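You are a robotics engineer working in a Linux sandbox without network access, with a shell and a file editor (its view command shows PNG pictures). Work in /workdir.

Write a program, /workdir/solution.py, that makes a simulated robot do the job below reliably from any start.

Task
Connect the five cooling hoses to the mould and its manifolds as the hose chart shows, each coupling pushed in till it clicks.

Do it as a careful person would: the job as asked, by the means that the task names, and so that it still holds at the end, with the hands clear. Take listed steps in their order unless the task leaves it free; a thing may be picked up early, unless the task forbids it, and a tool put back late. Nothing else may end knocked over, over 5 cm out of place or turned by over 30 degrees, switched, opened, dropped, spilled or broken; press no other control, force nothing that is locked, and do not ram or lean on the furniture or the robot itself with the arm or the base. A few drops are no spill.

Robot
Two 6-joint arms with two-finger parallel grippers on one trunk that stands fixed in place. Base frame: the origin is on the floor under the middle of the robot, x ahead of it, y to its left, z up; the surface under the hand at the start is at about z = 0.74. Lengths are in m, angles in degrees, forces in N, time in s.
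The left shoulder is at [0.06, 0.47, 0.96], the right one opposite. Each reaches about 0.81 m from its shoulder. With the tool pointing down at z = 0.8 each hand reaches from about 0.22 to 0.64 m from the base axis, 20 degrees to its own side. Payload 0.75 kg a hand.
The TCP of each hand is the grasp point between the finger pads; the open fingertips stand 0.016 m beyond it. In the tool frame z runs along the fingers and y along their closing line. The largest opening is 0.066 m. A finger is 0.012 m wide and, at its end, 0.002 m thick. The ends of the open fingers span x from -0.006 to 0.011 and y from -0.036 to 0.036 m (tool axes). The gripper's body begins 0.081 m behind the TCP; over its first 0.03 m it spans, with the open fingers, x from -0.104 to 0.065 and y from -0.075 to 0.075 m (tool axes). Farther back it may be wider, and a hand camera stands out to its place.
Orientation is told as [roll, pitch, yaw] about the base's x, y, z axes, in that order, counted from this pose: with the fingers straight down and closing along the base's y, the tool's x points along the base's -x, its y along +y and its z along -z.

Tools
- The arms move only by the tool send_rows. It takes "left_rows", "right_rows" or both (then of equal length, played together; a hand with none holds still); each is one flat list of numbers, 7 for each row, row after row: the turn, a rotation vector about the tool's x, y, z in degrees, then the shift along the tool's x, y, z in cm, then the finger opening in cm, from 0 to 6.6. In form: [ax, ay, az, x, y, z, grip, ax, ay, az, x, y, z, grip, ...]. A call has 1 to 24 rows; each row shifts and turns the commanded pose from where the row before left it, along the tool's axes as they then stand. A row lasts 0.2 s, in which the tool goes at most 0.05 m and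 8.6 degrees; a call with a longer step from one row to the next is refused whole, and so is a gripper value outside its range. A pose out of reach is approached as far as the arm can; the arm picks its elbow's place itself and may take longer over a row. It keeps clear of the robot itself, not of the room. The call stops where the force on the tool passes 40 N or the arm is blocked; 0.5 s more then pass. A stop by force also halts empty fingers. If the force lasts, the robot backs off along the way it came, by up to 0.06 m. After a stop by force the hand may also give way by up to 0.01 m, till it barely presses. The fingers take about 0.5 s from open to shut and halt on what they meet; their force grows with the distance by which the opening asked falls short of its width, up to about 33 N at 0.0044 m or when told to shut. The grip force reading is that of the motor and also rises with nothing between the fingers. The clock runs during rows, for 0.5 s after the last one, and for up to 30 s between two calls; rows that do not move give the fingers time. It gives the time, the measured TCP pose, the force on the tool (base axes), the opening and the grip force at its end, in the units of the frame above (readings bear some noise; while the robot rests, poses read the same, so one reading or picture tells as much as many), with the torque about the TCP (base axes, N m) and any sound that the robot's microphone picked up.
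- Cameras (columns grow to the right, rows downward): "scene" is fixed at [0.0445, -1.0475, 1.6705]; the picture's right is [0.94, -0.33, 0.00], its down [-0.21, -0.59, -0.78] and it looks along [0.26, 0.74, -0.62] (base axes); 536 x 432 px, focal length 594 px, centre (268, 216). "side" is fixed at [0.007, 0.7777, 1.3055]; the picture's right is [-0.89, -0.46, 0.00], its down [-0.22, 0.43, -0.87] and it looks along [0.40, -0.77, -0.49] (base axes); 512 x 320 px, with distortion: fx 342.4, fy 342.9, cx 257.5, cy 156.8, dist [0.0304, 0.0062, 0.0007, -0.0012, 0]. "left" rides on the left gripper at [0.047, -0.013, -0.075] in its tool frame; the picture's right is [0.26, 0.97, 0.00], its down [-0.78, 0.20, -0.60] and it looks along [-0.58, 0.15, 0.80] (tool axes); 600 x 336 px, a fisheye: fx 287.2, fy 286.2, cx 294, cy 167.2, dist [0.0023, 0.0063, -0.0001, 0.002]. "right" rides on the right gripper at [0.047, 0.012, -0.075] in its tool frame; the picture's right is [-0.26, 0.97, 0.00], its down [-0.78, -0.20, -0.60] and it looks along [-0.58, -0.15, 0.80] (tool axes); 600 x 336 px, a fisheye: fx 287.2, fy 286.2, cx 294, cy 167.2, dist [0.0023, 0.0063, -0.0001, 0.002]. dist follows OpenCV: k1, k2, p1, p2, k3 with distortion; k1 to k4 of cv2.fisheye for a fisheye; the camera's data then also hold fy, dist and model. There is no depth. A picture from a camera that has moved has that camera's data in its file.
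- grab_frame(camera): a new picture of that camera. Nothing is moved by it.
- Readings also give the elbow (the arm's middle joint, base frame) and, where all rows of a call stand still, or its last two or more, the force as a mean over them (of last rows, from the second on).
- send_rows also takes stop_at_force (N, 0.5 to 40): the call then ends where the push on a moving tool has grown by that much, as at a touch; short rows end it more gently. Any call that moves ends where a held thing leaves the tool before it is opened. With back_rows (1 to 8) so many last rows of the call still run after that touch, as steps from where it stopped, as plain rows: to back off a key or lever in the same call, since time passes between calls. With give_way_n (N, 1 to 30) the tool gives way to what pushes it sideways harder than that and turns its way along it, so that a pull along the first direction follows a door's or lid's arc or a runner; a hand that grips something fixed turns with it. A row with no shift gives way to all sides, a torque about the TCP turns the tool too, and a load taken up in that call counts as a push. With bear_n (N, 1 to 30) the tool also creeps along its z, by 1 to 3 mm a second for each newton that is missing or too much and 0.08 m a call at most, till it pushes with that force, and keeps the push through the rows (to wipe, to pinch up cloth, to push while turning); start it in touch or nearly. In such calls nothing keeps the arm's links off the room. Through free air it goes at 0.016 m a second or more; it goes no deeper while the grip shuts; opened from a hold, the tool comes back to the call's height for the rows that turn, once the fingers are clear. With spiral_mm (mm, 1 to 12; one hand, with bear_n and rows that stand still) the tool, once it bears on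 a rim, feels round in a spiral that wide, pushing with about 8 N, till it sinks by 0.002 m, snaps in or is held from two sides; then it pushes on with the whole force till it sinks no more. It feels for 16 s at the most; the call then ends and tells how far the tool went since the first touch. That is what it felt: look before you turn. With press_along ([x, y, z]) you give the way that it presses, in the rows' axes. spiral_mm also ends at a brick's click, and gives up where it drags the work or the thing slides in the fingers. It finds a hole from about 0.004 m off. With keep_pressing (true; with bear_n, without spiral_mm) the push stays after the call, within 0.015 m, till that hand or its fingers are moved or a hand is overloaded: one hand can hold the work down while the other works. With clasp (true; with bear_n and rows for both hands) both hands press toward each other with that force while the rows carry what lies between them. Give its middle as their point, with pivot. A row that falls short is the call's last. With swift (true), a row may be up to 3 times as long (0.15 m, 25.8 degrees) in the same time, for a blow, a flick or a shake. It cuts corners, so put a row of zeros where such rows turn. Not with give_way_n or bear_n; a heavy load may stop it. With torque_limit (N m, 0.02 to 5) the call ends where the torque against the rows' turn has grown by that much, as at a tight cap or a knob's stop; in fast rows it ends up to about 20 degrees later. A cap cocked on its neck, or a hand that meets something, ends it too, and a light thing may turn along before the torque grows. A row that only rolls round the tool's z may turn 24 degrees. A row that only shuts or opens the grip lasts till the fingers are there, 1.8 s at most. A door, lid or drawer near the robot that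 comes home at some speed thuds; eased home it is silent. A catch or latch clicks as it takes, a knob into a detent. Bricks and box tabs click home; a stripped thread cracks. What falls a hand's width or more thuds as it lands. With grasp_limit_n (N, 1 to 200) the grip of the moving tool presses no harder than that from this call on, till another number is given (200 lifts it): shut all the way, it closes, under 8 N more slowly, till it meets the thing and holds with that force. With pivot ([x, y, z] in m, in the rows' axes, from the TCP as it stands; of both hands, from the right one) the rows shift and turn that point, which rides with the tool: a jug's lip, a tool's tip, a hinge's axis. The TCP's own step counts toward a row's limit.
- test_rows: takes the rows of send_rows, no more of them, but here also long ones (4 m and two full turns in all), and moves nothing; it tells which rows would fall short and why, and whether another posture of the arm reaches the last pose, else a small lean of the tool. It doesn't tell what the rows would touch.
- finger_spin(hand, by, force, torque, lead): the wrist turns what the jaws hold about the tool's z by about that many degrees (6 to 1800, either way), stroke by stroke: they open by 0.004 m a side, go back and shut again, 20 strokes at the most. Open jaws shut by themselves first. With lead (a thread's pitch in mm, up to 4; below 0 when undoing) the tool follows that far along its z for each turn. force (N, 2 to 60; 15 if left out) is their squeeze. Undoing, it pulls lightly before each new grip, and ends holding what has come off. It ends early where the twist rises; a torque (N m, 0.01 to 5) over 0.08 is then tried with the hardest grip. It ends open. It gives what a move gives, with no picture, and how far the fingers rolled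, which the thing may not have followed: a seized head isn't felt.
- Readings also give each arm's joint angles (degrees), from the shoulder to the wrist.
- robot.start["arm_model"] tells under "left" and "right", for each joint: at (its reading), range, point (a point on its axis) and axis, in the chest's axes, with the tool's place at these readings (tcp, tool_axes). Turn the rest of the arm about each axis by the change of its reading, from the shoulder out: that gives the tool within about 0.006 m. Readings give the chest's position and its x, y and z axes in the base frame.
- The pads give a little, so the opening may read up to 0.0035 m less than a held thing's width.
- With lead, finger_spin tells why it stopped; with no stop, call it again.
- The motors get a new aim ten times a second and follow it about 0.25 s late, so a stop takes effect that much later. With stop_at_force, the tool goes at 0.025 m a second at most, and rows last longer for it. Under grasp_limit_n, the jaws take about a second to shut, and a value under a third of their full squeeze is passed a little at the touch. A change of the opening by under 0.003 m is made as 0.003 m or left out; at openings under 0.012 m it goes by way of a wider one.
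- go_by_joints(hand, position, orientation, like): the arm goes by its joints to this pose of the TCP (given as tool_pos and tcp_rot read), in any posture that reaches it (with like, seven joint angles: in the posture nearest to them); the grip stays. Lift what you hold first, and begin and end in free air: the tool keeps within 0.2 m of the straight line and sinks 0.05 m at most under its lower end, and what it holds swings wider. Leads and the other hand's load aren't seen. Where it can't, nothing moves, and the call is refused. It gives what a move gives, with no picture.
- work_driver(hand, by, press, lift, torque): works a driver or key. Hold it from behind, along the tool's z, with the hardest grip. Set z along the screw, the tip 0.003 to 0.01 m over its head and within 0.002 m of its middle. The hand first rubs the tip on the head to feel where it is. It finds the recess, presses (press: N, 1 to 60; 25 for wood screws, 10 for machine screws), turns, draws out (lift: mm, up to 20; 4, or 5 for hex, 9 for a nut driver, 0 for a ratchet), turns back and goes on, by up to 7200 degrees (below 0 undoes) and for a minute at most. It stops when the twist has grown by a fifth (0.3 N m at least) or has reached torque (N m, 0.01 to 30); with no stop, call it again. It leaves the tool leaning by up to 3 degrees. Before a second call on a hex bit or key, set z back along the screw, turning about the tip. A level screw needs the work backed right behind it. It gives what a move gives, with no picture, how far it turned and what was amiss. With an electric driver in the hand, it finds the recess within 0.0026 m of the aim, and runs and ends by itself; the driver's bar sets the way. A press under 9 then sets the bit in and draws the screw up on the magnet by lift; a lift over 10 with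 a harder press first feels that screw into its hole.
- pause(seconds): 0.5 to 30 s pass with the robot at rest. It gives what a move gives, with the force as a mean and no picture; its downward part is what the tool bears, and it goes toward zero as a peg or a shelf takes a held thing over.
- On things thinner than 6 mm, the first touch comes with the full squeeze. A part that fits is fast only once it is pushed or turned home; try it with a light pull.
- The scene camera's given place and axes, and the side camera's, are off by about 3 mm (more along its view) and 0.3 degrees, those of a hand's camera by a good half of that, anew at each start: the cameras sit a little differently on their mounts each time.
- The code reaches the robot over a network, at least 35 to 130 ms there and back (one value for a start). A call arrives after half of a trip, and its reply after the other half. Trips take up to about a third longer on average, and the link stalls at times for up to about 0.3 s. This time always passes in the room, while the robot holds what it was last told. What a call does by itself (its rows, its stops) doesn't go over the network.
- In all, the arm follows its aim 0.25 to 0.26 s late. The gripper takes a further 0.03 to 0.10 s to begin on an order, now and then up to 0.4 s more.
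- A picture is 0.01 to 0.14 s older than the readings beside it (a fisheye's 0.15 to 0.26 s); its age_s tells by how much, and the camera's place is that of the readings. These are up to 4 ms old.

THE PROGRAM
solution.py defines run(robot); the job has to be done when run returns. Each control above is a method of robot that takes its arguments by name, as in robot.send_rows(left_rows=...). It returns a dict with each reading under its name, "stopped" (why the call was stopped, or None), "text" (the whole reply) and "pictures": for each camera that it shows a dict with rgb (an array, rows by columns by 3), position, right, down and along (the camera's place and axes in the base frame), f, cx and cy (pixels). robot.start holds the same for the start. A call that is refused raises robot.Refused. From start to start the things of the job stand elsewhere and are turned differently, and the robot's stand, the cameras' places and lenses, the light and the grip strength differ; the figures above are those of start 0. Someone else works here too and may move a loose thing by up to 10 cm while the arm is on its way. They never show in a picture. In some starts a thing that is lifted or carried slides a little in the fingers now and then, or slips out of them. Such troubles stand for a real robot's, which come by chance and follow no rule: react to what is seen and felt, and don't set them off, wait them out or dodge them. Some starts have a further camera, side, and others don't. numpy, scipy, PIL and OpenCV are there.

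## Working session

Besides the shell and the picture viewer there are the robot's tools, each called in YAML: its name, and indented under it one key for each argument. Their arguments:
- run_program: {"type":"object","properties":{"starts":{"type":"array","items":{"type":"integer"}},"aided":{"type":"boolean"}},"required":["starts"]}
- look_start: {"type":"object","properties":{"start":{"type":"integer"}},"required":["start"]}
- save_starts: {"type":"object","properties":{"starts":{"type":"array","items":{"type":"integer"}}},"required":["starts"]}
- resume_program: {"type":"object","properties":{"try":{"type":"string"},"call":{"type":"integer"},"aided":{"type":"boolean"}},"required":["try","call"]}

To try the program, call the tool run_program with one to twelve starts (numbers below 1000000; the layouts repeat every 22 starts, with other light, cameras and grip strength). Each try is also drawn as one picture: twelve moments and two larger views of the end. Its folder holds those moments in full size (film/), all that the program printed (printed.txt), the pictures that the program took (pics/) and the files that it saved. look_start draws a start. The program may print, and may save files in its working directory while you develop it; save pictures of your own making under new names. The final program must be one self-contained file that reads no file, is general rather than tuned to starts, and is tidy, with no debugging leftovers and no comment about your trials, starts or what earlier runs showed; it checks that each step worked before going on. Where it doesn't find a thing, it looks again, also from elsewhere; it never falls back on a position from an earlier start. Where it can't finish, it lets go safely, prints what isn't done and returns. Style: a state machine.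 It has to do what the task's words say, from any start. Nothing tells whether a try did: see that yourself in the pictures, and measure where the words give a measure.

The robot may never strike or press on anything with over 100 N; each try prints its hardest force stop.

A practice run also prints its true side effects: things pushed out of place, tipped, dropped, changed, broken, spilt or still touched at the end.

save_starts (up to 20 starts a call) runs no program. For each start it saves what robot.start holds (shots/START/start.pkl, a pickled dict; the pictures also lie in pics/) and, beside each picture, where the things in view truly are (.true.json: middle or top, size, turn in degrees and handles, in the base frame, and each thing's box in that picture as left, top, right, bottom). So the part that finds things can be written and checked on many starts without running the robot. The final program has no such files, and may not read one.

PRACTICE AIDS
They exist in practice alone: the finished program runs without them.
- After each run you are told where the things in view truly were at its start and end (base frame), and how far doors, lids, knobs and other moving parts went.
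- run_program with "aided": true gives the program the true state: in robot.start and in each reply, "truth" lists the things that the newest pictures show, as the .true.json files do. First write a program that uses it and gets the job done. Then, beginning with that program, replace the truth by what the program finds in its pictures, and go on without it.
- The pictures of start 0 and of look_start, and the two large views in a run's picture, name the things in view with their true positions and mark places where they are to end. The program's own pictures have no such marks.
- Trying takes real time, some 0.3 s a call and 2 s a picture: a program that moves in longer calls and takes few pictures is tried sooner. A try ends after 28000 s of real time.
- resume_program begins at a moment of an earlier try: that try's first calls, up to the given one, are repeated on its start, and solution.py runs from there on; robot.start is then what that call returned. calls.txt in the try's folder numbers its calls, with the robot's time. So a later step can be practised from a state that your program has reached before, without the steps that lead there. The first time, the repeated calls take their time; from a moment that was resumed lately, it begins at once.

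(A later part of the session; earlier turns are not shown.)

```bash
cd /workdir && cat src/c_mould.py src/d_arm.py src/f_hose.py; cat t10.py mkheld.py
```

```text
# ---------------------------------------------------------------- the mould
# The mould's frame: the origin lies on the table under the middle of its front face; x leads into it, y to the left.

PORT_HEIGHT, PORT_FACE = 0.050, -0.0102
PORT_Y = {"A": 0.262, "B": 0.215, **{str(n): 0.045 * (3.5 - n) for n in range(1, 7)}, "C": -0.215, "D": -0.262}
MANIFOLD_Y, MANIFOLD_HALF_WIDTH, MANIFOLD_DEPTH = 0.2385, 0.047, 0.045
MOULD_HALF_WIDTH, MOULD_TOP = 0.141, 0.092


def port_mouth(port):
    return np.array([PORT_FACE, PORT_Y[port], PORT_HEIGHT])


def behind_mould(eye, point):
    """Whether the line of sight to the point meets the mould, a manifold or the ports."""
    line = eye + np.linspace(0, 1, 80)[:, None] * (point - eye)
    wide, high = np.abs(line[:, 1]) < MANIFOLD_Y + MANIFOLD_HALF_WIDTH, line[:, 2]
    return bool(np.any(wide & (high < MOULD_TOP) & (line[:, 0] > np.where(np.abs(high - PORT_HEIGHT) < 0.011, PORT_FACE, 0))))


def mat_colour(view):
    """The colour that the grey mat before the mould has in this camera."""
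    x, y = np.meshgrid(np.arange(-0.16, -0.03, 0.005), np.arange(-0.4, 0.4, 0.005))
    pixels = view.project(np.stack([x, y, 0 * x], -1).reshape(-1, 3))
    u, v = np.round(pixels[view.shows(pixels)]).astype(int).T
    colours = view.rgb[v, u].astype(float)
    return np.median(colours[colours.min(1) > np.percentile(colours.min(1), 40)], 0)


class MouldEdges:
    """Points on the sharp edges of the mould and its manifolds, each with the colour step that crosses it."""

    def __init__(self):
        self.rows = []
        for port, y in PORT_Y.items():
            self.add_port(y)
            self.add_label((0, y, 0.0756), 0.0111 * Y, 0.0102 * Z, -X)
            self.add_label((0.0175, y, MOULD_TOP), 0.0133 * Y, 0.0135 * X, Z)
        for y, colour in ((MANIFOLD_Y, BLUE), (-MANIFOLD_Y, RED)):
            self.add_label((0, y, 0.0214), 0.0222 * Y, 0.0093 * Z, -X)
            for side in (Y, -Y):
                foot = y * Y + MANIFOLD_HALF_WIDTH * side + 0.01 * Z
                self.add_line(foot, foot + 0.08 * Z, side, -side, colour, -1, 6)
                foot = foot + MANIFOLD_DEPTH * X
                self.add_line(foot, foot + 0.08 * Z, X, side, colour, -1, 6)
        self.add_line((0, -0.165, 0), (0, 0.165, 0), -Z, -X, LIGHT, 1, 24)
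        table = np.array(self.rows)
        self.points, self.tangents, self.outward, self.facing = (table[:, k:k + 3] for k in range(0, 12, 3))
        self.channel, self.sign, self.slant = table[:, 12].astype(int), table[:, 13], table[:, 14]

    def add_line(self, a, b, outward, facing, channel, sign, count, slant=0.02):
        a, b = np.asarray(a, float), np.asarray(b, float)
        for share in 0.1 + 0.8 * (np.arange(count) + 0.5) / count:
            self.rows.append(np.r_[a + share * (b - a), unit(b - a), outward, facing, channel, sign, slant])

    def add_label(self, middle, u, v, facing):
        for a, b in ((u, v), (-u, v), (v, u), (-v, u)):
            self.add_line(middle + a - b, middle + a + b, unit(a), facing, LIGHT, -1, 3, slant=0.2)

    def add_port(self, y):
        def radial(degrees):
            return np.array([0, math.cos(math.radians(degrees)), math.sin(math.radians(degrees))])

        back = np.array([0, y, PORT_HEIGHT])
        front = back + PORT_FACE * X
        for angle in range(0, 360, 30):
            self.rows.append(np.r_[front + 0.00537 * radial(angle), radial(angle + 90), radial(angle), -X, YELLOW, 1, 0.2])
        for angle in range(0, 360, 60):
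            a, b, flat = 0.01066 * radial(angle - 30), 0.01066 * radial(angle + 30), radial(angle)
            self.add_line(front + a, front + b, flat, -flat, YELLOW, -1, 2)
            self.add_line(back + a, back + b, flat, flat, YELLOW, -1, 2)

    def facing_the_camera(self, view):
        sight = unit(view.pose.p - self.points)
        return ((sight * self.facing).sum(1) > self.slant) & (sight[:, 0] < -0.1) & (sight @ view.pose.R[:, 2] < -0.3)

    def gradient_match(self, view, blur):
        """A function that scores camera poses (arrays of R and p) by how well the picture's edges agree."""
        fields = []
        for channel in view.channels:
            soft = cv2.GaussianBlur(channel, (0, 0), blur)
            fields.append(np.stack([cv2.Sobel(soft, -1, 1, 0), cv2.Sobel(soft, -1, 0, 1)], -1) * blur / 16)
        fields = np.array(fields) * (cv2.dilate(view.hidden.astype(np.uint8), disc(int(blur))) == 0)[..., None]
        fields /= np.linalg.norm(fields, axis=-1, keepdims=True) + 4
        use = self.facing_the_camera(view)
        points, channel = self.points[use], self.channel[use]
        normals = view.normals(points, self.tangents[use], self.outward[use])[1] * self.sign[use, None]
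        height, width = view.hidden.shape

        def score(R, p):
            u, v = np.moveaxis(np.round(view.image_of((points - p[:, None]) @ R)).astype(int), -1, 0)
            inside = (u >= 0) & (u < width) & (v >= 0) & (v < height)
            return ((fields[channel, v * inside, u * inside] * normals).sum(-1) * inside).sum(1)
        return score

    def search(self, view, spread, blur, count):
        """The best-scoring of many camera poses drawn round the view's own from the covariance `spread`."""
        score, start = self.gradient_match(view, blur), view.pose
        draw = np.random.default_rng(0)
        root = np.linalg.cholesky(spread + 1e-12 * np.eye(6))
        kept = np.zeros((1, 6))
        for scale in (1.0, 0.35, 0.12):
            twists = kept[draw.integers(len(kept), size=count)] + scale * draw.normal(size=(count, 6)) @ root.T
            twists = np.concatenate([kept, twists])
            turned = Rotation.from_rotvec(twists[:, 3:]).as_matrix() @ start.R
            scores = np.concatenate([score(turned[k:k + 500], start.p + twists[k:k + 500, :3]) for k in range(0, len(twists), 500)])
            kept = twists[np.argsort(-scores)[:12]]
        return start.plus(kept[0])

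    def fit(self, view, expected, spread, reaches):
        """Draws the view's pose onto the edges. Gives the edges' information about it, how many agree, and their share."""
        prior = np.linalg.inv(spread)
        for reach in reaches:
            pixels, normals = view.normals(self.points, self.tangents, self.outward)
            use = np.flatnonzero(self.facing_the_camera(view) & view.shows(pixels))
            if len(use) < 12:
                return np.zeros((6, 6)), 0, 0.0
            found, spots = view.edges(pixels[use], normals[use], self.channel[use], self.sign[use], reach)
            points, spots, normals = self.points[use][found], spots[found], normals[use][found]
            for _ in range(3):
                def misses(twist):
                    pose = view.pose.plus(twist)
                    return ((view.image_of((points - pose.p) @ pose.R) - spots) * normals).sum(1)
                miss = misses(np.zeros(6))
                slope = np.stack([(misses(1e-5 * step) - miss) / 1e-5 for step in np.eye(6)], 1)
                weight = 1 / (1 + (miss / (0.22 * reach)) ** 2) ** 2 / (0.4 * reach) ** 2
                information = slope.T @ (slope * weight[:, None])
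                pull = slope.T @ (weight * miss) + prior @ view.pose.minus(expected)
                view.pose = view.pose.plus(-np.linalg.solve(information + prior, pull))
        agree = int((np.abs(miss) < 0.8).sum())
        return information, agree, agree / len(use)


MOULD = MouldEdges()


def find_mould(view):
    """The mould's frame in the base frame, roughly, from the brass and the colours in one picture; and a score."""
    brass = view.shades["brass"]
    maps = np.array([cv2.GaussianBlur(cv2.dilate(brass, disc(3)), (0, 0), 2.5) - cv2.GaussianBlur(brass, (0, 0), 12),
                     *(cv2.GaussianBlur(view.shades[colour], (0, 0), 4) for colour in ("blue", "red"))]) * ~view.hidden
    marks = [(*port_mouth(port) + 0.004 * X, 0, 1.0) for port in PORT_Y]
    for y, layer in ((MANIFOLD_Y, 1), (-MANIFOLD_Y, 2)):
        marks += [(0, y + dy, z, layer, 0.25) for dy in (-0.038, 0, 0.038) for z in (0.038, 0.075)]
        marks += [(0, y + dy, z, layer, -0.25) for dy in (-0.075, 0.075) for z in (0.02, 0.05)]
    marks = np.array(marks)
    x, y = (g.ravel() for g in np.meshgrid(np.arange(0.40, 0.70, 0.005), np.arange(-0.25, 0.25, 0.005)))
    origins = np.stack([x, y, np.full_like(x, TABLE_HEIGHT)], 1)
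    best = (-np.inf, None)
    for yaw in np.radians(np.arange(-24, 25, 2)):
        R = rotation(yaw * Z)
        u, v = np.moveaxis(view.project(origins[:, None] + marks[:, :3] @ R.T), -1, 0)
        scores = ndimage.map_coordinates(maps, [np.broadcast_to(marks[:, 3], u.shape), v, u], order=0) @ marks[:, 4]
        if scores.max() > best[0]:
            best = (scores.max(), Pose(R, origins[scores.argmax()]))
    return best[1], best[0]
# ---------------------------------------------------------------- an arm's geometry and its errors

TABLE_HEIGHT = 0.74
JOINTS = [0, 1, 3, 4, 5, 6]


class Chain:
    """The arm's kinematics as the robot tells them, in the base frame."""

    def __init__(self, start, side):
        model = start["arm_model"][side]
        chest = Pose(orthonormal(np.array(start["chest axes"]).T), start["chest position"])
        self.at = np.radians(np.array(model["at"])[JOINTS])
        self.points = chest(np.array(model["point"])[JOINTS])
        self.axes = unit(np.array(model["axis"])[JOINTS]) @ chest.R.T
        self.tool = chest @ Pose(orthonormal(np.array(model["tool_axes"]).T), model["tcp"])

    def links(self, q):
        """The tool's pose, and each joint's axis and point."""
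        R, p, axes, points = np.eye(3), np.zeros(3), np.empty((6, 3)), np.empty((6, 3))
        for k in range(6):
            axes[k], points[k] = R @ self.axes[k], R @ self.points[k] + p
            R = R @ rotation(self.axes[k] * (q[k] - self.at[k]))
            p = points[k] - R @ self.points[k]
        return Pose(R, p) @ self.tool, axes, points

    def pose(self, q):
        return self.links(q)[0]

    def solve(self, target, q):
        """Joint angles near q that put the tool at the target, or None."""
        for _ in range(25):
            pose, axes, points = self.links(q)
            miss = target.minus(pose)
            if np.abs(miss).max() < 2e-6:
                return q
            jacobian = np.concatenate([np.cross(axes, pose.p - points), axes], 1).T
            step = np.linalg.solve(jacobian.T @ jacobian + 1e-7 * np.eye(6), jacobian.T @ miss)
            q = q + step * min(1.0, 0.5 / np.abs(step).max())
        return None

    def weight_moments(self, q):
        """Roughly the moments of the arm's weight on its joints."""
        pose, axes, points = self.links(q)
        masses = ((points[2], 0.7, 2), (points[4], 0.6, 3), ((points[4] + pose.p) / 2, 0.9, 6))
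        return sum(np.cross(place - points, -9.8 * mass * Z) * axes * (np.arange(6) < carriers)[:, None]
                   for place, mass, carriers in masses).sum(1)


class Calibration:
    """A Kalman filter for where an arm truly is in the mould's frame, fed by its camera's views of the mould.

    State: the base's shift and turn, the joints' offsets, their give under weight, the camera's seat on the hand,
    and a further offset of each joint that holds only near the present posture.
    """

    BASE, OFFSET, GIVE, SEAT, LOCAL = (slice(k, k + 6) for k in range(0, 30, 6))
    LOCAL_SPREAD = np.radians([0.08, 0.1, 0.15, 0.25, 0.25, 0.25])
    LOCAL_RANGE = math.radians(35)

    def __init__(self, chain, mould, mount, doubt):
        self.chain, self.base, self.mount = chain, mould.inverse(), mount
        self.state = np.zeros(30)
        self.covariance = np.diag(np.r_[doubt, doubt, 0.005, 0.003, 0.003, 4 * doubt,
                                        np.radians([1.2, 1.2, 1.5, 3, 2.5, 4.5]),
                                        np.radians([0.01, 0.1, 0.3, 0.5, 0.7, 0.01]),
                                        [0.002] * 3, [0.004] * 3, self.LOCAL_SPREAD] ** 2)
        self.posture = None

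    def errors(self, q, state):
        return state[self.OFFSET] + state[self.GIVE] * (self.chain.weight_moments(q) - [0, 8, 4, 0, 0, 0]) + state[self.LOCAL]

    def camera(self, q, state=None):
        state = self.state if state is None else state
        return self.base.plus(state[self.BASE]) @ self.chain.pose(q + self.errors(q, state)) @ self.mount.plus(state[self.SEAT])

    def tool(self, q):
        return self.camera(q) @ self.mount.inverse()

    def joints_for(self, tool, q):
        """The joint readings near q at which the tool truly has this pose, or None."""
        hand = self.base.plus(self.state[self.BASE]).inverse() @ tool @ self.mount @ self.mount.plus(self.state[self.SEAT]).inverse()
        true = self.chain.solve(hand, q + self.errors(q, self.state))
        return None if true is None else true - self.errors(true - self.state[self.OFFSET], self.state)

    def moved_to(self, q):
        if self.posture is not None:
            keep = np.ones(30)
            keep[self.LOCAL] = math.exp(-np.linalg.norm(q - self.posture) / self.LOCAL_RANGE - 0.01)
            self.state = self.state * keep
            self.covariance = self.covariance * np.outer(keep, keep)
            self.covariance[self.LOCAL, self.LOCAL] += np.diag((1 - keep[self.LOCAL] ** 2) * self.LOCAL_SPREAD ** 2)
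        self.posture = q

    def slope(self, q):
        pose = self.camera(q)
        return np.stack([self.camera(q, self.state + 1e-5 * step).minus(pose) / 1e-5 for step in np.eye(30)], 1)

    def locate(self, view, q):
        """Gives the view its true pose: from the mould where it shows well enough, else from the joints. Tells which."""
        expected, slope = self.camera(q), self.slope(q)
        spread = slope @ self.covariance @ slope.T + np.diag([2e-4] * 3 + [1e-3] * 3) ** 2
        view.pose = expected
        pixels = view.focal[0] * math.sqrt(np.trace(spread[3:, 3:]) + np.trace(spread[:3, :3]) / 0.2 ** 2)
        if pixels > 12:
            view.pose = MOULD.search(view, spread, 2.5, 6000)
        view.agree = 0
        for attempt in range(2):
            information, agree, share = MOULD.fit(view, expected, 2 * spread, (5, 4, 3, 2, 2))
            if agree >= 30 and share > 0.45:
                break
            view.pose = expected
            if attempt == 1:
                return False
            view.pose = MOULD.search(view, 2 * spread, 2.0, 1500)
        prior = np.linalg.inv(2 * spread)
        noise = np.linalg.inv(information + 1e-3 * prior)
        seen = noise @ (information + prior) @ view.pose.minus(expected)
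        noise = noise + np.diag([1e-4] * 3 + [5e-4] * 3) ** 2
        total = np.linalg.inv(slope @ self.covariance @ slope.T + noise)
        view.surprise = seen @ total @ seen
        gain = self.covariance @ slope.T @ total
        self.state = self.state + gain @ seen
        self.covariance = self.covariance - gain @ slope @ self.covariance
        self.covariance = (self.covariance + self.covariance.T) / 2
        view.agree, view.share = agree, share
        return True
# ---------------------------------------------------------------- hoses

HOSE_LENGTH = 0.371
TRACE_STEP = HOSE_LENGTH / 36


def hose_maps(view):
    """For each colour, how much each pixel looks like the middle of such a hose; one that hides it counts half."""
    if not hasattr(view, "hoses"):
        light = view.channels[LIGHT]
        ground = cv2.morphologyEx(light, cv2.MORPH_CLOSE, disc(11)) + 5
        blue, red, brass = (view.shades[name] for name in ("blue", "red", "brass"))
        black = np.clip((0.68 - light / ground) / 0.2, 0, 1) * (1 - np.maximum(np.maximum(blue, red), brass))
        cover = 0.5 * np.max([blue, black, red, brass], 0)
        view.hoses = {colour: cv2.GaussianBlur(np.maximum(own, cover), (0, 0), 2.2)
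                      for colour, own in zip(COLOURS, (blue, black, red))}
    return view.hoses


def hose_evidence(views, colour, points):
    total, weights = 0.15 * 0.5, 0.15
    for view in views:
        distance = np.linalg.norm(points - view.pose.p, axis=1)
        if distance.min() < SIGHT:
            pixels = view.project(points)
            weight = view.shows(pixels) * (distance < SIGHT) * (0.3 / np.maximum(distance, 0.2)) ** 2
            total, weights = total + weight * view.sample(hose_maps(view)[colour], pixels), weights + weight
    return total / weights * np.ones(len(points))


def half_hoses(views, coupling, width=400):
    """A beam search from the coupling's tail to the middle of its hose. Gives the best paths and their scores."""
    turns, lifts = (np.radians(g.ravel()) for g in np.meshgrid((-20, -13, -8, -4, 0, 4, 8, 13, 20), (-7, 0, 7)))
    paths, scores, bends = coupling.at(TAIL)[None, None], np.zeros(1), np.zeros(1)
    headings = np.array([[math.atan2(-coupling.axis[1], -coupling.axis[0]), math.asin(-coupling.axis[2])]])
    for _ in range(round(HOSE_LENGTH / 2 / TRACE_STEP)):
        parent, choice = np.divmod(np.arange(len(paths) * len(turns)), len(turns))
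        yaw, slope = headings[parent, 0] + turns[choice], headings[parent, 1] + lifts[choice]
        ends = paths[parent, -1]
        slope = np.clip(slope, np.arcsin(np.clip((HOSE_RADIUS - ends[:, 2]) / TRACE_STEP, -0.8, 0.8)), 0.9)
        ends = ends + TRACE_STEP * np.stack([np.cos(yaw) * np.cos(slope), np.sin(yaw) * np.cos(slope), np.sin(slope)], 1)
        cost = 1.5 * turns[choice] ** 2 + 3 * (turns[choice] - bends[parent]) ** 2 + 4 * (slope - headings[parent, 1]) ** 2 + ends[:, 2]
        new = scores[parent] + hose_evidence(views, coupling.colour, ends) - cost
        order = np.argsort(-new)
        cells = np.floor(np.c_[ends / (0.003, 0.003, 0.005), yaw / 0.12, slope / 0.2][order]) @ (1e3 ** np.arange(5))
        keep = order[np.sort(np.unique(cells, return_index=True)[1])[:width]]
        paths = np.concatenate([paths[parent[keep]], ends[keep, None]], 1)
        scores, bends, headings = new[keep], turns[choice[keep]], np.c_[yaw, slope][keep]
    return paths, scores


class Hose:
    """Two couplings and the best path between their tails."""

    def __init__(self, ends, halves):
        (first, first_scores), (second, second_scores) = halves
        out, back = unit(first[:, -1] - first[:, -2])[:, None], unit(second[:, -1] - second[:, -2])[None]
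        gap = second[None, :, -1] - first[:, None, -1]
        along = (gap * unit(out - back)).sum(-1)
        mismatch = (along / 0.012) ** 2 + ((gap ** 2).sum(-1) - along ** 2) / 0.005 ** 2 + ((out + back) ** 2).sum(-1) / 0.35 ** 2
        scores = first_scores[:, None] + second_scores[None] - np.minimum(mismatch, 12 + np.sqrt(mismatch) / 5)
        a, b = np.unravel_index(scores.argmax(), scores.shape)
        self.ends, self.colour, self.score = ends, ends[0].colour, scores[a, b]
        self.path = np.concatenate([first[a], second[b, -2::-1]])

    def path_from(self, end):
        return self.path if end is self.ends[0] else self.path[::-1]

    def turning(self, end):
        """How far the hose turns to the left on its way from this end; a U turns left from its left end."""
        steps = np.diff(self.path_from(end), axis=0)
        headings = np.unwrap(np.arctan2(steps[:, 1], steps[:, 0]))
        return headings[-1] - headings[0]

    def mate_of(self, end):
        return self.ends[end is self.ends[0]]


def may_join(a, b, couplings):
    """Whether a hose between these two couplings would not go against the chart."""
    ports = [coupling.port for coupling in couplings]
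    return all(one.port is None or PARTNER[one.port] == other.port or other.port is None and PARTNER[one.port] not in ports
               for one, other in ((a, b), (b, a)))


def trace_hoses(views, couplings, count):
    """The hoses between couplings of one colour, of which there are so many; and by how much they beat the next best choice."""
    halves = [half_hoses(views, coupling) for coupling in couplings]
    hoses = [Hose((a, b), (first, second)) for (a, first), (b, second) in itertools.combinations(zip(couplings, halves), 2)
             if may_join(a, b, couplings)]
    if len(couplings) < 2 * count:
        hoses, count = [hose for hose in hoses if hose.score > 19 or all(end.port for end in hose.ends)], 1
    ranked = [(-1e3, ())]
    for chosen in itertools.combinations(hoses, count):
        ends = {end for hose in chosen for end in hose.ends}
        if len(ends) == 2 * count:
            shared = sum((np.linalg.norm(a.path[:, None] - b.path, axis=-1).min(1) < 0.006).sum() for a, b in itertools.combinations(chosen, 2))
            ranked.append((sum(hose.score for hose in chosen) + sum(50 if end.port else 20 * end.score for end in ends) - 0.3 * shared, chosen))
    ranked.sort(key=lambda entry: -entry[0])
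    return list(ranked[0][1]), ranked[0][0] - ranked[:2][-1][0]
from rec import *
import prog,sys,inspect,textwrap
D=pickle.load(open('tmp/held.pkl','rb'))
for d in D: d['V']=[view_of_the_grip(View(p,d['side'],0.0145,d['white']),d['mount']) for p in d['pics']]
def err(d,c):
    s=unit((d['tip']-d['mount'].p)*(1,0,1)); e=c.at(NOSE_TIP)-d['tip']; return 1e3*np.array([e@s,e@np.cross(s,Y),e[1]])
src=textwrap.dedent(inspect.getsource(Coupling.outline))
def variant(*subs):
    s=src
    for a,b in subs: assert a in s,a; s=s.replace(a,b)
    g=vars(prog).copy(); exec(s,g); Coupling.outline=g['outline']
LI=[("range(-60, 61, 20), 1, onto)","range(-60, 61, 15), 1, (LIGHT, -1))"),("range(-45, 46, 30), 1, step)","range(-45, 46, 15), 1, (LIGHT, 1))")]
MORE=[("range(-60, 61, 20), 1, onto)","range(-60, 61, 15), 1, onto)"),("range(-45, 46, 30), 1, step)","range(-45, 46, 15), 1, step)")]
NS=[("sides(np.linspace(-0.014, 0.003, 7), SLEEVE_RADIUS, step)","pass")]
if __name__=='__main__':
  print('taken',np.mean([err(d,d['taken']) for d in D],0),np.std([err(d,d['taken']) for d in D],0))
  for name,subs in dict(base=[],light=LI,more=MORE,ns=NS,lightns=LI+NS,morens=MORE+NS).items():
    variant(*subs)
    for sp in (0.002,0.0007):
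      H=np.diag([sp,0.0003,sp,0.04*sp/.002,0.015,0.04*sp/.002])**2
      for k in (0,1,2):
        F=[d['taken'].fitted([d['V'][k]],H) for d in D]; E=np.array([err(d,f) for d,f in zip(D,F)])
        if k!=1 and name!='base': continue
        print(name,sp,k,'mean',E.mean(0),'sd',E.std(0),'max',np.abs(E-E.mean(0)).max(0),'agree',np.percentile([f.agree for f in F],[0,10,50]),{c:round(E[[d['taken'].colour==c for d in D],0].mean(),1).item() for c in COLOURS})
import harness,re,sys,glob,pickle,numpy as np
from prog import *
nums=lambda s:[float(x) for x in re.findall(r'-?\d+\.?\d*',s)]
D=[]
for r in sorted(sum((glob.glob(f'runs/{a}*') for a in sys.argv[1:]),[])):
    L=pickle.load(open(r+'/log.pkl','rb')); snap=False
    for l in open(r+'/notes.txt'):
        if not l.startswith('['): continue
        c=int(l.split(']')[0][1:])
        if '] move' in l: w=l.split(); side,col=w[2],w[3]; n=0
        if '  taken' in l: tk=Coupling(col,np.array(nums(l.split('[')[2]))/1e3,nums(l.split('[')[3])[:3]); pics=[]
        if '  held' in l: pics.append(c)
        if '-- push' in l: n+=1; cp=c
        if 'snap' in l: snap=True
        if snap and 'press 0/' in l:
            snap=False; t=np.array(nums(l.split('[')[2].split(']')[0]))/1e3
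            if n==1:
                job,_=harness.restore(f'{r}/states/{cp}.pkl',None); h=job.hand
                err=h.pose.R.T@(t-[0.015,0,0])
                D.append(dict(run=r[9:],call=cp,side=side,taken=tk,tip=job.held.at(NOSE_TIP)-err,held=job.held,mount=h.calibration.mount,white=h.white,pics=[L[k][2]['pictures'][side] for k in pics[-3:]]))
pickle.dump(D,open('tmp/held.pkl','wb')); print(len(D))
```

```bash
cd /workdir && sed -i 's/for k in (0,1,2):/for k in (0,1):/' t10.py && time python3 t10.py
```

```text
taken [ 1.14 -0.51  0.04] [0.85 0.9  0.42]
base 0.002 0 mean [0.37 0.18 0.02] sd [0.86 0.71 0.34] max [3.67 2.05 1.62] agree [10.  16.1 22. ] {'blue': 0.5, 'black': 0.6, 'red': 0.1}
base 0.002 1 mean [0.28 0.15 0.06] sd [0.93 0.71 0.39] max [3.73 2.04 1.76] agree [ 7. 14. 19.] {'blue': 0.5, 'black': 0.6, 'red': -0.0}
base 0.0007 0 mean [0.85 0.05 0.01] sd [0.86 0.77 0.36] max [2.91 2.12 1.57] agree [ 4.  13.1 21. ] {'blue': 1.0, 'black': 0.7, 'red': 0.8}
base 0.0007 1 mean [0.87 0.02 0.04] sd [0.84 0.77 0.38] max [2.69 2.06 1.7 ] agree [ 3.  11.1 18. ] {'blue': 1.0, 'black': 0.8, 'red': 0.8}
light 0.002 1 mean [0.4  0.15 0.02] sd [0.83 0.72 0.36] max [3.34 2.07 1.74] agree [ 7.  19.  23.5] {'blue': 0.4, 'black': 0.6, 'red': 0.3}
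light 0.0007 1 mean [0.77 0.06 0.01] sd [0.82 0.75 0.37] max [2.9  2.03 1.74] agree [ 6. 18. 24.] {'blue': 0.8, 'black': 0.7, 'red': 0.8}
more 0.002 1 mean [0.37 0.14 0.05] sd [0.98 0.73 0.37] max [3.57 2.06 1.81] agree [ 7.  14.1 21. ] {'blue': 0.5, 'black': 0.6, 'red': 0.1}
more 0.0007 1 mean [0.83 0.04 0.02] sd [0.83 0.77 0.35] max [2.79 2.05 1.61] agree [ 4.  13.  18.5] {'blue': 0.9, 'black': 0.7, 'red': 0.8}
ns 0.002 1 mean [0.42 0.17 0.05] sd [0.79 0.73 0.37] max [2.09 2.04 1.81] agree [ 7.  13.  17.5] {'blue': 0.5, 'black': 0.6, 'red': 0.2}
ns 0.0007 1 mean [0.87 0.03 0.04] sd [0.85 0.77 0.37] max [3.05 2.13 1.71] agree [ 4. 10. 16.] {'blue': 1.0, 'black': 0.7, 'red': 0.8}
lightns 0.002 1 mean [0.46 0.15 0.04] sd [0.82 0.72 0.36] max [3.35 2.09 1.75] agree [ 6. 19. 23.] {'blue': 0.4, 'black': 0.6, 'red': 0.5}
lightns 0.0007 1 mean [0.79 0.07 0.02] sd [0.81 0.76 0.37] max [2.87 2.12 1.65] agree [ 6.  17.1 23. ] {'blue': 0.8, 'black': 0.7, 'red': 0.8}
morens 0.002 1 mean [0.47 0.15 0.05] sd [0.93 0.73 0.35] max [3.27 2.03 1.65] agree [ 6. 12. 19.] {'blue': 0.6, 'black': 0.6, 'red': 0.3}
morens 0.0007 1 mean [0.87 0.03 0.05] sd [0.83 0.78 0.34] max [2.82 2.15 1.54] agree [ 3.  11.1 17. ] {'blue': 1.0, 'black': 0.7, 'red': 0.8}
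real	0m26.208s
user	0m23.932s
sys	0m2.202s
```

```bash
cd /workdir && cat pu.py hv.py t9.py; python3 pu.py 017 | tail -90
```

```text
# pu.py [-f] RUN... : push table (-f: failures only, plus summary)
import sys,re,numpy as np,collections
only='-f' in sys.argv; S=collections.defaultdict(lambda:[0,0,[]])
for r in [a for a in sys.argv[1:] if a[0]!='-']:
    cur=None; P=[]
    def flush():
        global P
        if P:
            top=max(range(len(P)),key=lambda i:P[i][1]); ok=any('snap' in p[4] for p in P)
            e=S[lean,'outer' if cur[-1] in 'ABCD' else 'inner']; e[0]+=ok; e[1]+=1; e[2]+=[P[top][1]]*ok
            if not(only and ok): print('%s %4s %-8s l%-2s r%-3s ax %.0f t0 %-16s'%(r.split('start')[1],P[0][0],cur,lean,roll,held[0],tip[1:]),' '.join('%d:%.1f'%(p[1],p[3][0]) for p in P[2:top+1:2]),'| %d/%.0f'%P[top][1:3],P[top][3],'snap' if ok else 'F' if 'force' in P[top][4] else 'B' if 'block' in P[top][4] else '')
        P=[]
    for l in open(f'runs/{r}/notes.txt'):
        n=l.split(']')[0][1:]
        nums=lambda s:[float(x) for x in re.findall(r'-?\d+\.?\d*',s)]
        if '] move' in l: w=l.split(); mv=w[2][0]+' '+w[3][:3]+' '+l.split(']')[2].split()[0]; le=int(re.search(r"lean': (-?\d+)",l)[1]); ro=l.split('} roll ')[1].split()[0]
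        if '  held' in l: a=nums(l.split('[')[3].split(']')[0]); h=(np.degrees(np.arcsin(a[2])),np.degrees(a[1]))
        if '  tip' in l: t=nums(l.split('[')[2].split(']')[0])
        if '-- push' in l: cur,held,tip,lean,roll=mv,h,t,le,ro
        elif '  press' in l:
            f=nums(l.split('press')[1].split('[')[0]); P.append((n,f[0],f[1],nums(l.split('[')[2].split(']')[0]),l.split(']')[3].strip()))
        elif '--' in l: flush()
for k in sorted(S): print(k,'%d/%d'%tuple(S[k][:2]),'mean force %.1f'%np.mean(S[k][2] or [0]))
# hv.py RUN call call ... : in-hand close-ups with the fitted outline and the port's rim
import sys,harness
from rec import *
run=sys.argv[1]; L=pickle.load(open(f'runs/{run}/log.pkl','rb')); ims=[]
import glob,os
S=sorted(int(os.path.basename(f)[:-4]) for f in glob.glob(f'runs/{run}/states/*.pkl')); base=S[0]
for c in map(int,sys.argv[2:]):
    while L[c-base][0]!='grab_frame': c-=1
    s=min(x for x in S if x>=c); job,_=harness.restore(f'runs/{run}/states/{s}.pkl',None); h=job.hand
    if job.held is None: job,_=harness.restore(f'runs/{run}/states/{max(x for x in S if x<c)}.pkl',None); h=job.hand
    v=view_of_the_grip(View(L[c-base][2]['pictures'][h.side],h.side,0.0145,h.white),h.calibration.mount)
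    t=job.held.fitted([v],HELD); ims.append(show(v,t,3,80,1.5)); print(c,t.middle*1e3,t.axis,t.agree,t.share)
save('a',grid(ims,3))
from rec import *
import util
D=pickle.load(open('tmp/held.pkl','rb')); ims=[]
for d in D[::6]:
    v=view_of_the_grip(View(d['pics'][1],d['side'],0.0145,d['white']),d['mount']); t=d['taken'].fitted([v],HELD)
    ims.append(show(v,t,3,62,1.5)); cv2.putText(ims[-1],'%s %d %d'%(d['run'][5:],d['call'],t.agree),(3,14),0,0.5,(255,255,0))
save('a',util.grid(ims,4))Traceback (most recent call last):
  File "/workdir/pu.py", line 13, in <module>
    for l in open(f'runs/{r}/notes.txt'):
             ~~~~^^^^^^^^^^^^^^^^^^^^^^^
FileNotFoundError: [Errno 2] No such file or directory: 'runs/017/notes.txt'
```

```bash
cd /workdir && rm -f tmp/a.png && python3 t9.py; python3 pu.py $(ls runs | grep ^017) | tail -90
```

```text
24  488 l blu 1  l9  r0   ax 8 t0 [0.1, 0.5]       11:6.6 19:11.3 25:17.0 | 25/0 [17.0, 1.1, -0.0] snap
24  547 l blu A  l9  r0   ax 8 t0 [0.1, 0.4]       11:3.0 19:3.3 | 19/0 [3.3, 1.2, -0.1] 
24  566 l blu A  l9  r0   ax 6 t0 [-0.3, -0.0]     11:6.4 19:9.8 25:10.9 29:11.5 34:13.2 | 34/0 [13.2, 1.4, 0.7] 
24  591 l blu A  l9  r0   ax 7 t0 [-0.3, 0.4]      11:3.8 19:7.2 25:9.9 29:10.3 34:10.8 | 34/0 [10.8, 1.2, 0.2] 
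24  652 l blu A  l9  r0   ax 8 t0 [-0.4, 1.3]      11:2.4 19:8.8 25:9.5 29:10.0 34:11.7 | 34/0 [11.7, 0.5, 0.7] 
24  677 l blu A  l9  r0   ax 11 t0 [0.2, 0.7]       11:3.0 19:4.0 | 19/0 [4.0, 0.2, -2.2] 
24  696 l blu A  l9  r0   ax 10 t0 [-0.0, 0.3]      11:3.4 19:7.5 25:10.0 | 27/0 [14.0, 0.3, 2.8] snap
24  751 r red 6  l9  r8   ax 8 t0 [-0.4, 0.6]       | 3/0 [1.2, 0.3, -6.6] 
24  766 r red 6  l9  r8   ax 1 t0 [-0.8, -0.1]     11:7.4 19:9.9 25:11.6 | 25/12 [11.6, 1.3, 0.2] F
24  786 r red 6  l9  r8   ax 0 t0 [-0.0, 0.0]      11:6.4 19:11.7 | 22/9 [16.0, -0.1, 0.4] snap
24  824 r red D  l25 r0   ax 24 t0 [-0.5, 1.0]      11:8.1 19:14.9 | 19/0 [14.9, 0.5, 0.1] snap
27   55 l blu B  l25 r0   ax 23 t0 [-0.0, 0.7]      11:9.9 19:11.9 | 22/0 [16.3, 0.4, -0.4] snap
27  106 r red C  l17 r0   ax 16 t0 [1.4, 0.0]       11:8.4 19:10.8 | 22/0 [15.0, 0.6, 0.7] snap
27  158 r red 6  l17 r0   ax 17 t0 [0.7, 0.0]       11:9.1 19:10.8 | 22/0 [14.9, 0.9, 0.8] snap
27  210 r red D  l17 r0   ax 17 t0 [-0.1, 1.5]      11:8.1 19:10.9 | 22/0 [15.1, 0.8, 0.4] snap
27  266 r blu 3  l25 r0   ax 25 t0 [-0.8, -0.3]     11:10.0 | 15/2 [10.5, 0.2, -2.0] F
27  283 r blu 3  l25 r0   ax 20 t0 [-0.6, 0.7]      11:6.2 19:12.1 | 19/6 [12.1, 0.0, -0.2] F
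27  301 r blu 3  l25 r0   ax 18 t0 [-0.2, 1.0]      11:5.7 19:11.0 | 22/9 [11.2, 0.0, 0.2] F
27  350 r blu 3  l25 r0   ax 25 t0 [-0.1, 1.0]       | 7/0 [5.7, -0.1, -4.3] 
27  366 r blu 3  l25 r0   ax 18 t0 [-0.9, 0.8]      11:3.7 19:10.3 25:11.5 | 25/12 [11.5, 0.4, 0.7] F
27  386 r blu 3  l25 r0   ax 19 t0 [1.3, -0.1]      11:9.8 19:11.9 | 19/6 [11.9, 0.2, 0.1] F
27  435 r bla 5  l25 r0   ax 27 t0 [0.4, -1.3]      11:7.0 19:10.6 25:11.4 29:16.4 | 31/11 [20.4, -0.1, 3.2] F
27  458 r bla 5  l25 r0   ax 26 t0 [-0.6, 1.0]      11:4.1 19:10.5 25:11.6 | 25/6 [11.6, -0.2, 0.3] F
27  478 r bla 5  l25 r0   ax 22 t0 [1.3, -0.3]      11:5.8 19:9.9 25:10.4 | 27/7 [9.7, -0.4, 1.4] F
27  529 r bla 5  l25 r0   ax 24 t0 [0.6, 1.1]       11:9.8 19:15.8 | 19/0 [15.8, 0.7, -0.9] snap
27  584 r red 4  l17 r0   ax 16 t0 [-0.6, 1.1]      11:8.9 19:11.5 25:16.0 | 25/9 [16.0, 0.6, 1.3] snap
27  632 l bla 2  l25 r-8  ax 24 t0 [-0.2, 0.4]      11:11.4 19:16.2 | 19/7 [16.2, -0.3, -1.7] snap
27  681 r blu 3  l25 r0   ax 33 t0 [0.3, 0.5]       11:5.5 19:10.4 25:11.8 | 27/15 [11.7, -0.1, 0.8] F
27  702 r blu 3  l25 r0   ax 35 t0 [0.4, 0.9]       11:4.5 19:10.3 25:12.1 29:12.4 | 31/19 [12.3, 0.3, 1.0] F
27  732 r blu 3  l25 r0   ax 37 t0 [1.0, 0.8]       11:6.7 19:12.0 | 22/8 [16.1, 0.6, -0.3] snap
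27  776 l blu 1  l25 r0   ax 24 t0 [-0.7, 0.7]      11:10.4 19:12.3 | 22/7 [16.1, 0.2, -0.2] snap
27  813 l blu A  l17 r0   ax 16 t0 [-0.2, 0.5]      11:6.3 19:11.3 25:15.9 | 25/0 [15.9, 0.7, 0.1] snap
32   55 r red C  l17 r0   ax 16 t0 [0.2, 0.3]       11:8.0 19:8.9 25:12.2 | 27/7 [17.7, 0.1, 1.5] snap
32  113 l bla 2  l17 r0   ax 14 t0 [-0.3, 0.3]       | 3/0 [4.5, -0.6, -4.3] 
32  128 l bla 2  l17 r0   ax 3 t0 [-0.2, -0.3]     11:9.3 19:11.3 25:16.5 | 25/5 [16.5, -1.6, 1.4] snap
32  184 l blu B  l17 r0   ax 16 t0 [0.0, 0.4]       11:7.7 19:10.6 | 22/0 [14.9, -0.9, 1.3] snap
32  239 l blu 3  l25 r0   ax 23 t0 [1.9, -0.8]      11:10.3 19:11.9 | 22/6 [16.0, -1.6, -1.1] snap
32  302 l blu 1  l25 r0   ax 19 t0 [-0.1, -0.2]     11:5.4 19:10.2 | 22/0 [15.1, -1.2, 0.9] snap
32  358 l blu A  l17 r0   ax 13 t0 [0.3, 0.9]       11:5.2 19:10.4 25:15.3 | 25/0 [15.3, -1.1, 1.3] snap
32  425 r bla 5  l25 r0   ax 25 t0 [0.1, 0.6]        | 3/0 [3.2, 0.2, -6.2] 
32  503 r bla 5  l25 r0   ax 24 t0 [-0.9, 1.0]       | 3/0 [1.2, -4.2, -10.6] 
32  518 r bla 5  l25 r0   ax 15 t0 [0.2, -0.1]      11:9.3 19:11.0 | 22/12 [11.0, 0.8, -0.6] F
32  537 r bla 5  l25 r0   ax 13 t0 [-1.2, 1.3]      11:5.4 19:10.8 25:12.0 | 25/16 [12.0, 0.7, -0.7] F
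32  648 l bla 5  l31 r-16 ax 30 t0 [0.9, -0.2]       | 3/0 [0.3, 1.6, -8.1] 
32  670 l bla 5  l31 r-16 ax 25 t0 [-0.3, 0.2]      11:5.5 19:10.8 25:15.4 | 25/13 [15.4, -1.6, 0.6] snap
32  721 r red 4  l25 r16  ax 25 t0 [-0.8, 0.4]      11:10.0 19:11.5 | 19/11 [11.5, 0.7, -0.0] F
32  739 r red 4  l25 r16  ax 24 t0 [-0.0, 0.7]      11:2.8 19:10.7 25:15.2 | 25/18 [15.2, 0.1, 0.3] snap
32  783 r red 6  l17 r0   ax 14 t0 [0.6, 1.0]       11:4.7 19:7.6 25:11.6 | 27/16 [14.1, 0.5, 0.8] F
32  804 r red 6  l17 r0   ax 14 t0 [-1.2, 0.1]      11:9.4 19:10.8 25:10.7 | 25/13 [10.7, -0.6, 1.1] F
32  824 r red 6  l17 r0   ax 15 t0 [-1.1, 0.5]       | 7/0 [1.9, -4.1, -0.3] 
32  872 r red 6  l25 r0   ax 25 t0 [-0.1, -0.1]     11:8.2 19:10.8 25:12.2 | 27/15 [12.4, 0.6, 1.5] F
32  893 r red 6  l25 r0   ax 25 t0 [-0.5, 0.2]      11:6.7 19:11.8 25:12.6 | 25/13 [12.6, 0.3, 0.8] F
32  913 r red 6  l25 r0   ax 25 t0 [-1.5, 0.4]      11:4.8 19:11.8 | 22/9 [16.4, -1.1, 0.4] snap
32  971 r red D  l17 r0   ax 16 t0 [-0.5, 0.5]      11:8.5 19:11.3 | 22/0 [15.4, -0.7, 0.7] snap
33   54 r red C  l25 r0   ax 24 t0 [0.8, 1.4]       11:7.9 19:8.4 25:8.7 29:11.4 | 31/11 [15.9, 0.2, 1.1] snap
33  109 l bla 2  l25 r0   ax 23 t0 [-0.7, 0.9]      11:8.8 19:11.1 | 22/0 [14.9, -0.4, -0.3] snap
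33  161 l blu 3  l25 r0   ax 24 t0 [0.5, 1.7]       11:5.8 19:10.3 25:15.7 | 25/4 [15.7, -0.5, 0.2] snap
33  214 l blu B  l9  r0   ax 9 t0 [0.4, 0.6]       11:5.1 19:10.1 | 22/0 [14.9, -0.7, 1.0] snap
33  265 l blu 1  l17 r0   ax 16 t0 [0.1, 0.6]       11:7.9 19:10.0 25:12.2 29:12.7 | 31/2 [12.7, -0.1, -2.5] F
33  288 l blu 1  l17 r0   ax 13 t0 [-0.3, 0.8]      11:5.4 19:11.0 25:15.3 | 25/0 [15.3, -0.4, 0.4] snap
33  340 l blu A  l9  r0   ax 8 t0 [-0.1, 0.8]      11:8.4 19:10.0 25:10.9 | 27/0 [15.0, -0.4, 1.7] snap
33  393 l bla 5  l25 r0   ax 23 t0 [-0.2, 0.2]      11:8.1 19:10.1 25:10.1 | 25/11 [10.1, -0.6, -1.8] F
33  413 l bla 5  l25 r0   ax 20 t0 [-0.6, 0.2]      11:5.5 19:9.5 25:14.6 | 25/10 [14.6, -0.7, 1.4] snap
33  462 l red 4  l25 r0   ax 24 t0 [-1.1, 0.3]      11:8.4 19:10.7 | 22/4 [14.9, -0.7, 0.6] snap
33  507 r red 6  l17 r16  ax 13 t0 [2.5, -1.3]       | 3/0 [-1.6, 4.3, -5.7] 
33  522 r red 6  l17 r16  ax 14 t0 [2.0, -0.7]      11:-1.9 19:-1.5 | 19/6 [-1.5, 2.4, -0.5] 
33  541 r red 6  l17 r16  ax 13 t0 [2.4, 0.5]       11:-2.0 19:-2.0 | 19/6 [-2.0, 2.3, 0.1] 
33  584 r red 6  l25 r8   ax 24 t0 [0.0, 1.2]       11:8.5 19:10.6 | 19/6 [10.6, 1.0, -1.0] F
33  609 r red 6  l25 r8   ax 22 t0 [0.5, -0.1]      11:8.5 19:9.9 25:14.2 | 25/12 [14.2, 0.2, -0.1] snap
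33  647 r red D  l25 r0   ax 24 t0 [-0.2, 0.7]      11:2.4 19:4.6 | 19/0 [4.6, -0.7, 0.5] 
33  666 r red D  l25 r0   ax 24 t0 [0.3, 1.0]       11:8.2 19:11.0 | 22/0 [15.1, -0.4, -0.2] snap
35   53 l bla 2  l25 r0   ax 23 t0 [0.1, 1.5]       11:8.3 19:12.1 | 22/1 [16.2, 1.2, 0.2] snap
35  102 r red 6  l25 r0   ax 24 t0 [0.1, 0.4]       11:4.5 19:10.2 25:15.1 | 25/10 [15.1, 0.9, 0.3] snap
35  175 r red D  l17 r0   ax 16 t0 [0.4, 1.3]       11:7.8 19:9.6 25:13.1 | 27/1 [18.0, 0.3, 0.7] snap
35  233 l blu B  l9  r0   ax 8 t0 [0.1, 0.7]       11:8.6 19:10.9 25:15.3 | 25/0 [15.3, 0.8, 1.6] snap
35  285 l blu 3  l25 r0   ax 24 t0 [-0.7, 0.7]      11:10.1 19:16.1 | 19/1 [16.1, 0.8, 0.3] snap
35  334 l blu 1  l9  r0   ax 8 t0 [-0.6, 0.1]      11:5.9 19:10.1 25:11.6 | 27/2 [16.2, 1.0, 0.7] snap
35  386 l blu A  l9  r0   ax 9 t0 [0.1, 0.6]       11:7.2 19:11.0 25:15.6 | 25/0 [15.6, 0.8, 2.2] snap
35  434 r bla 5  l25 r8   ax 25 t0 [-0.7, -0.1]     11:6.6 19:10.3 25:11.4 29:11.5 | 29/17 [11.5, 0.3, 0.9] F
35  456 r bla 5  l25 r8   ax 26 t0 [0.0, 1.0]       11:5.0 19:10.9 25:11.5 29:15.9 | 29/17 [15.9, 0.2, 1.0] snap
35  502 r red 4  l25 r16  ax 25 t0 [0.1, 0.4]       11:9.8 19:14.5 | 19/9 [14.5, 0.2, -0.3] snap
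35  621 r red C  l31 r0   ax 31 t0 [0.2, 0.3]       11:5.0 19:9.6 25:10.9 | 27/3 [15.1, -0.3, 1.0] snap
(9, 'inner') 4/7 mean force 27.0
(9, 'outer') 7/12 mean force 26.0
(17, 'inner') 5/16 mean force 23.8
(17, 'outer') 11/12 mean force 24.2
(25, 'inner') 25/51 mean force 23.0
(25, 'outer') 5/6 mean force 23.2
(31, 'inner') 2/3 mean force 23.5
(31, 'outer') 1/1 mean force 27.0
```

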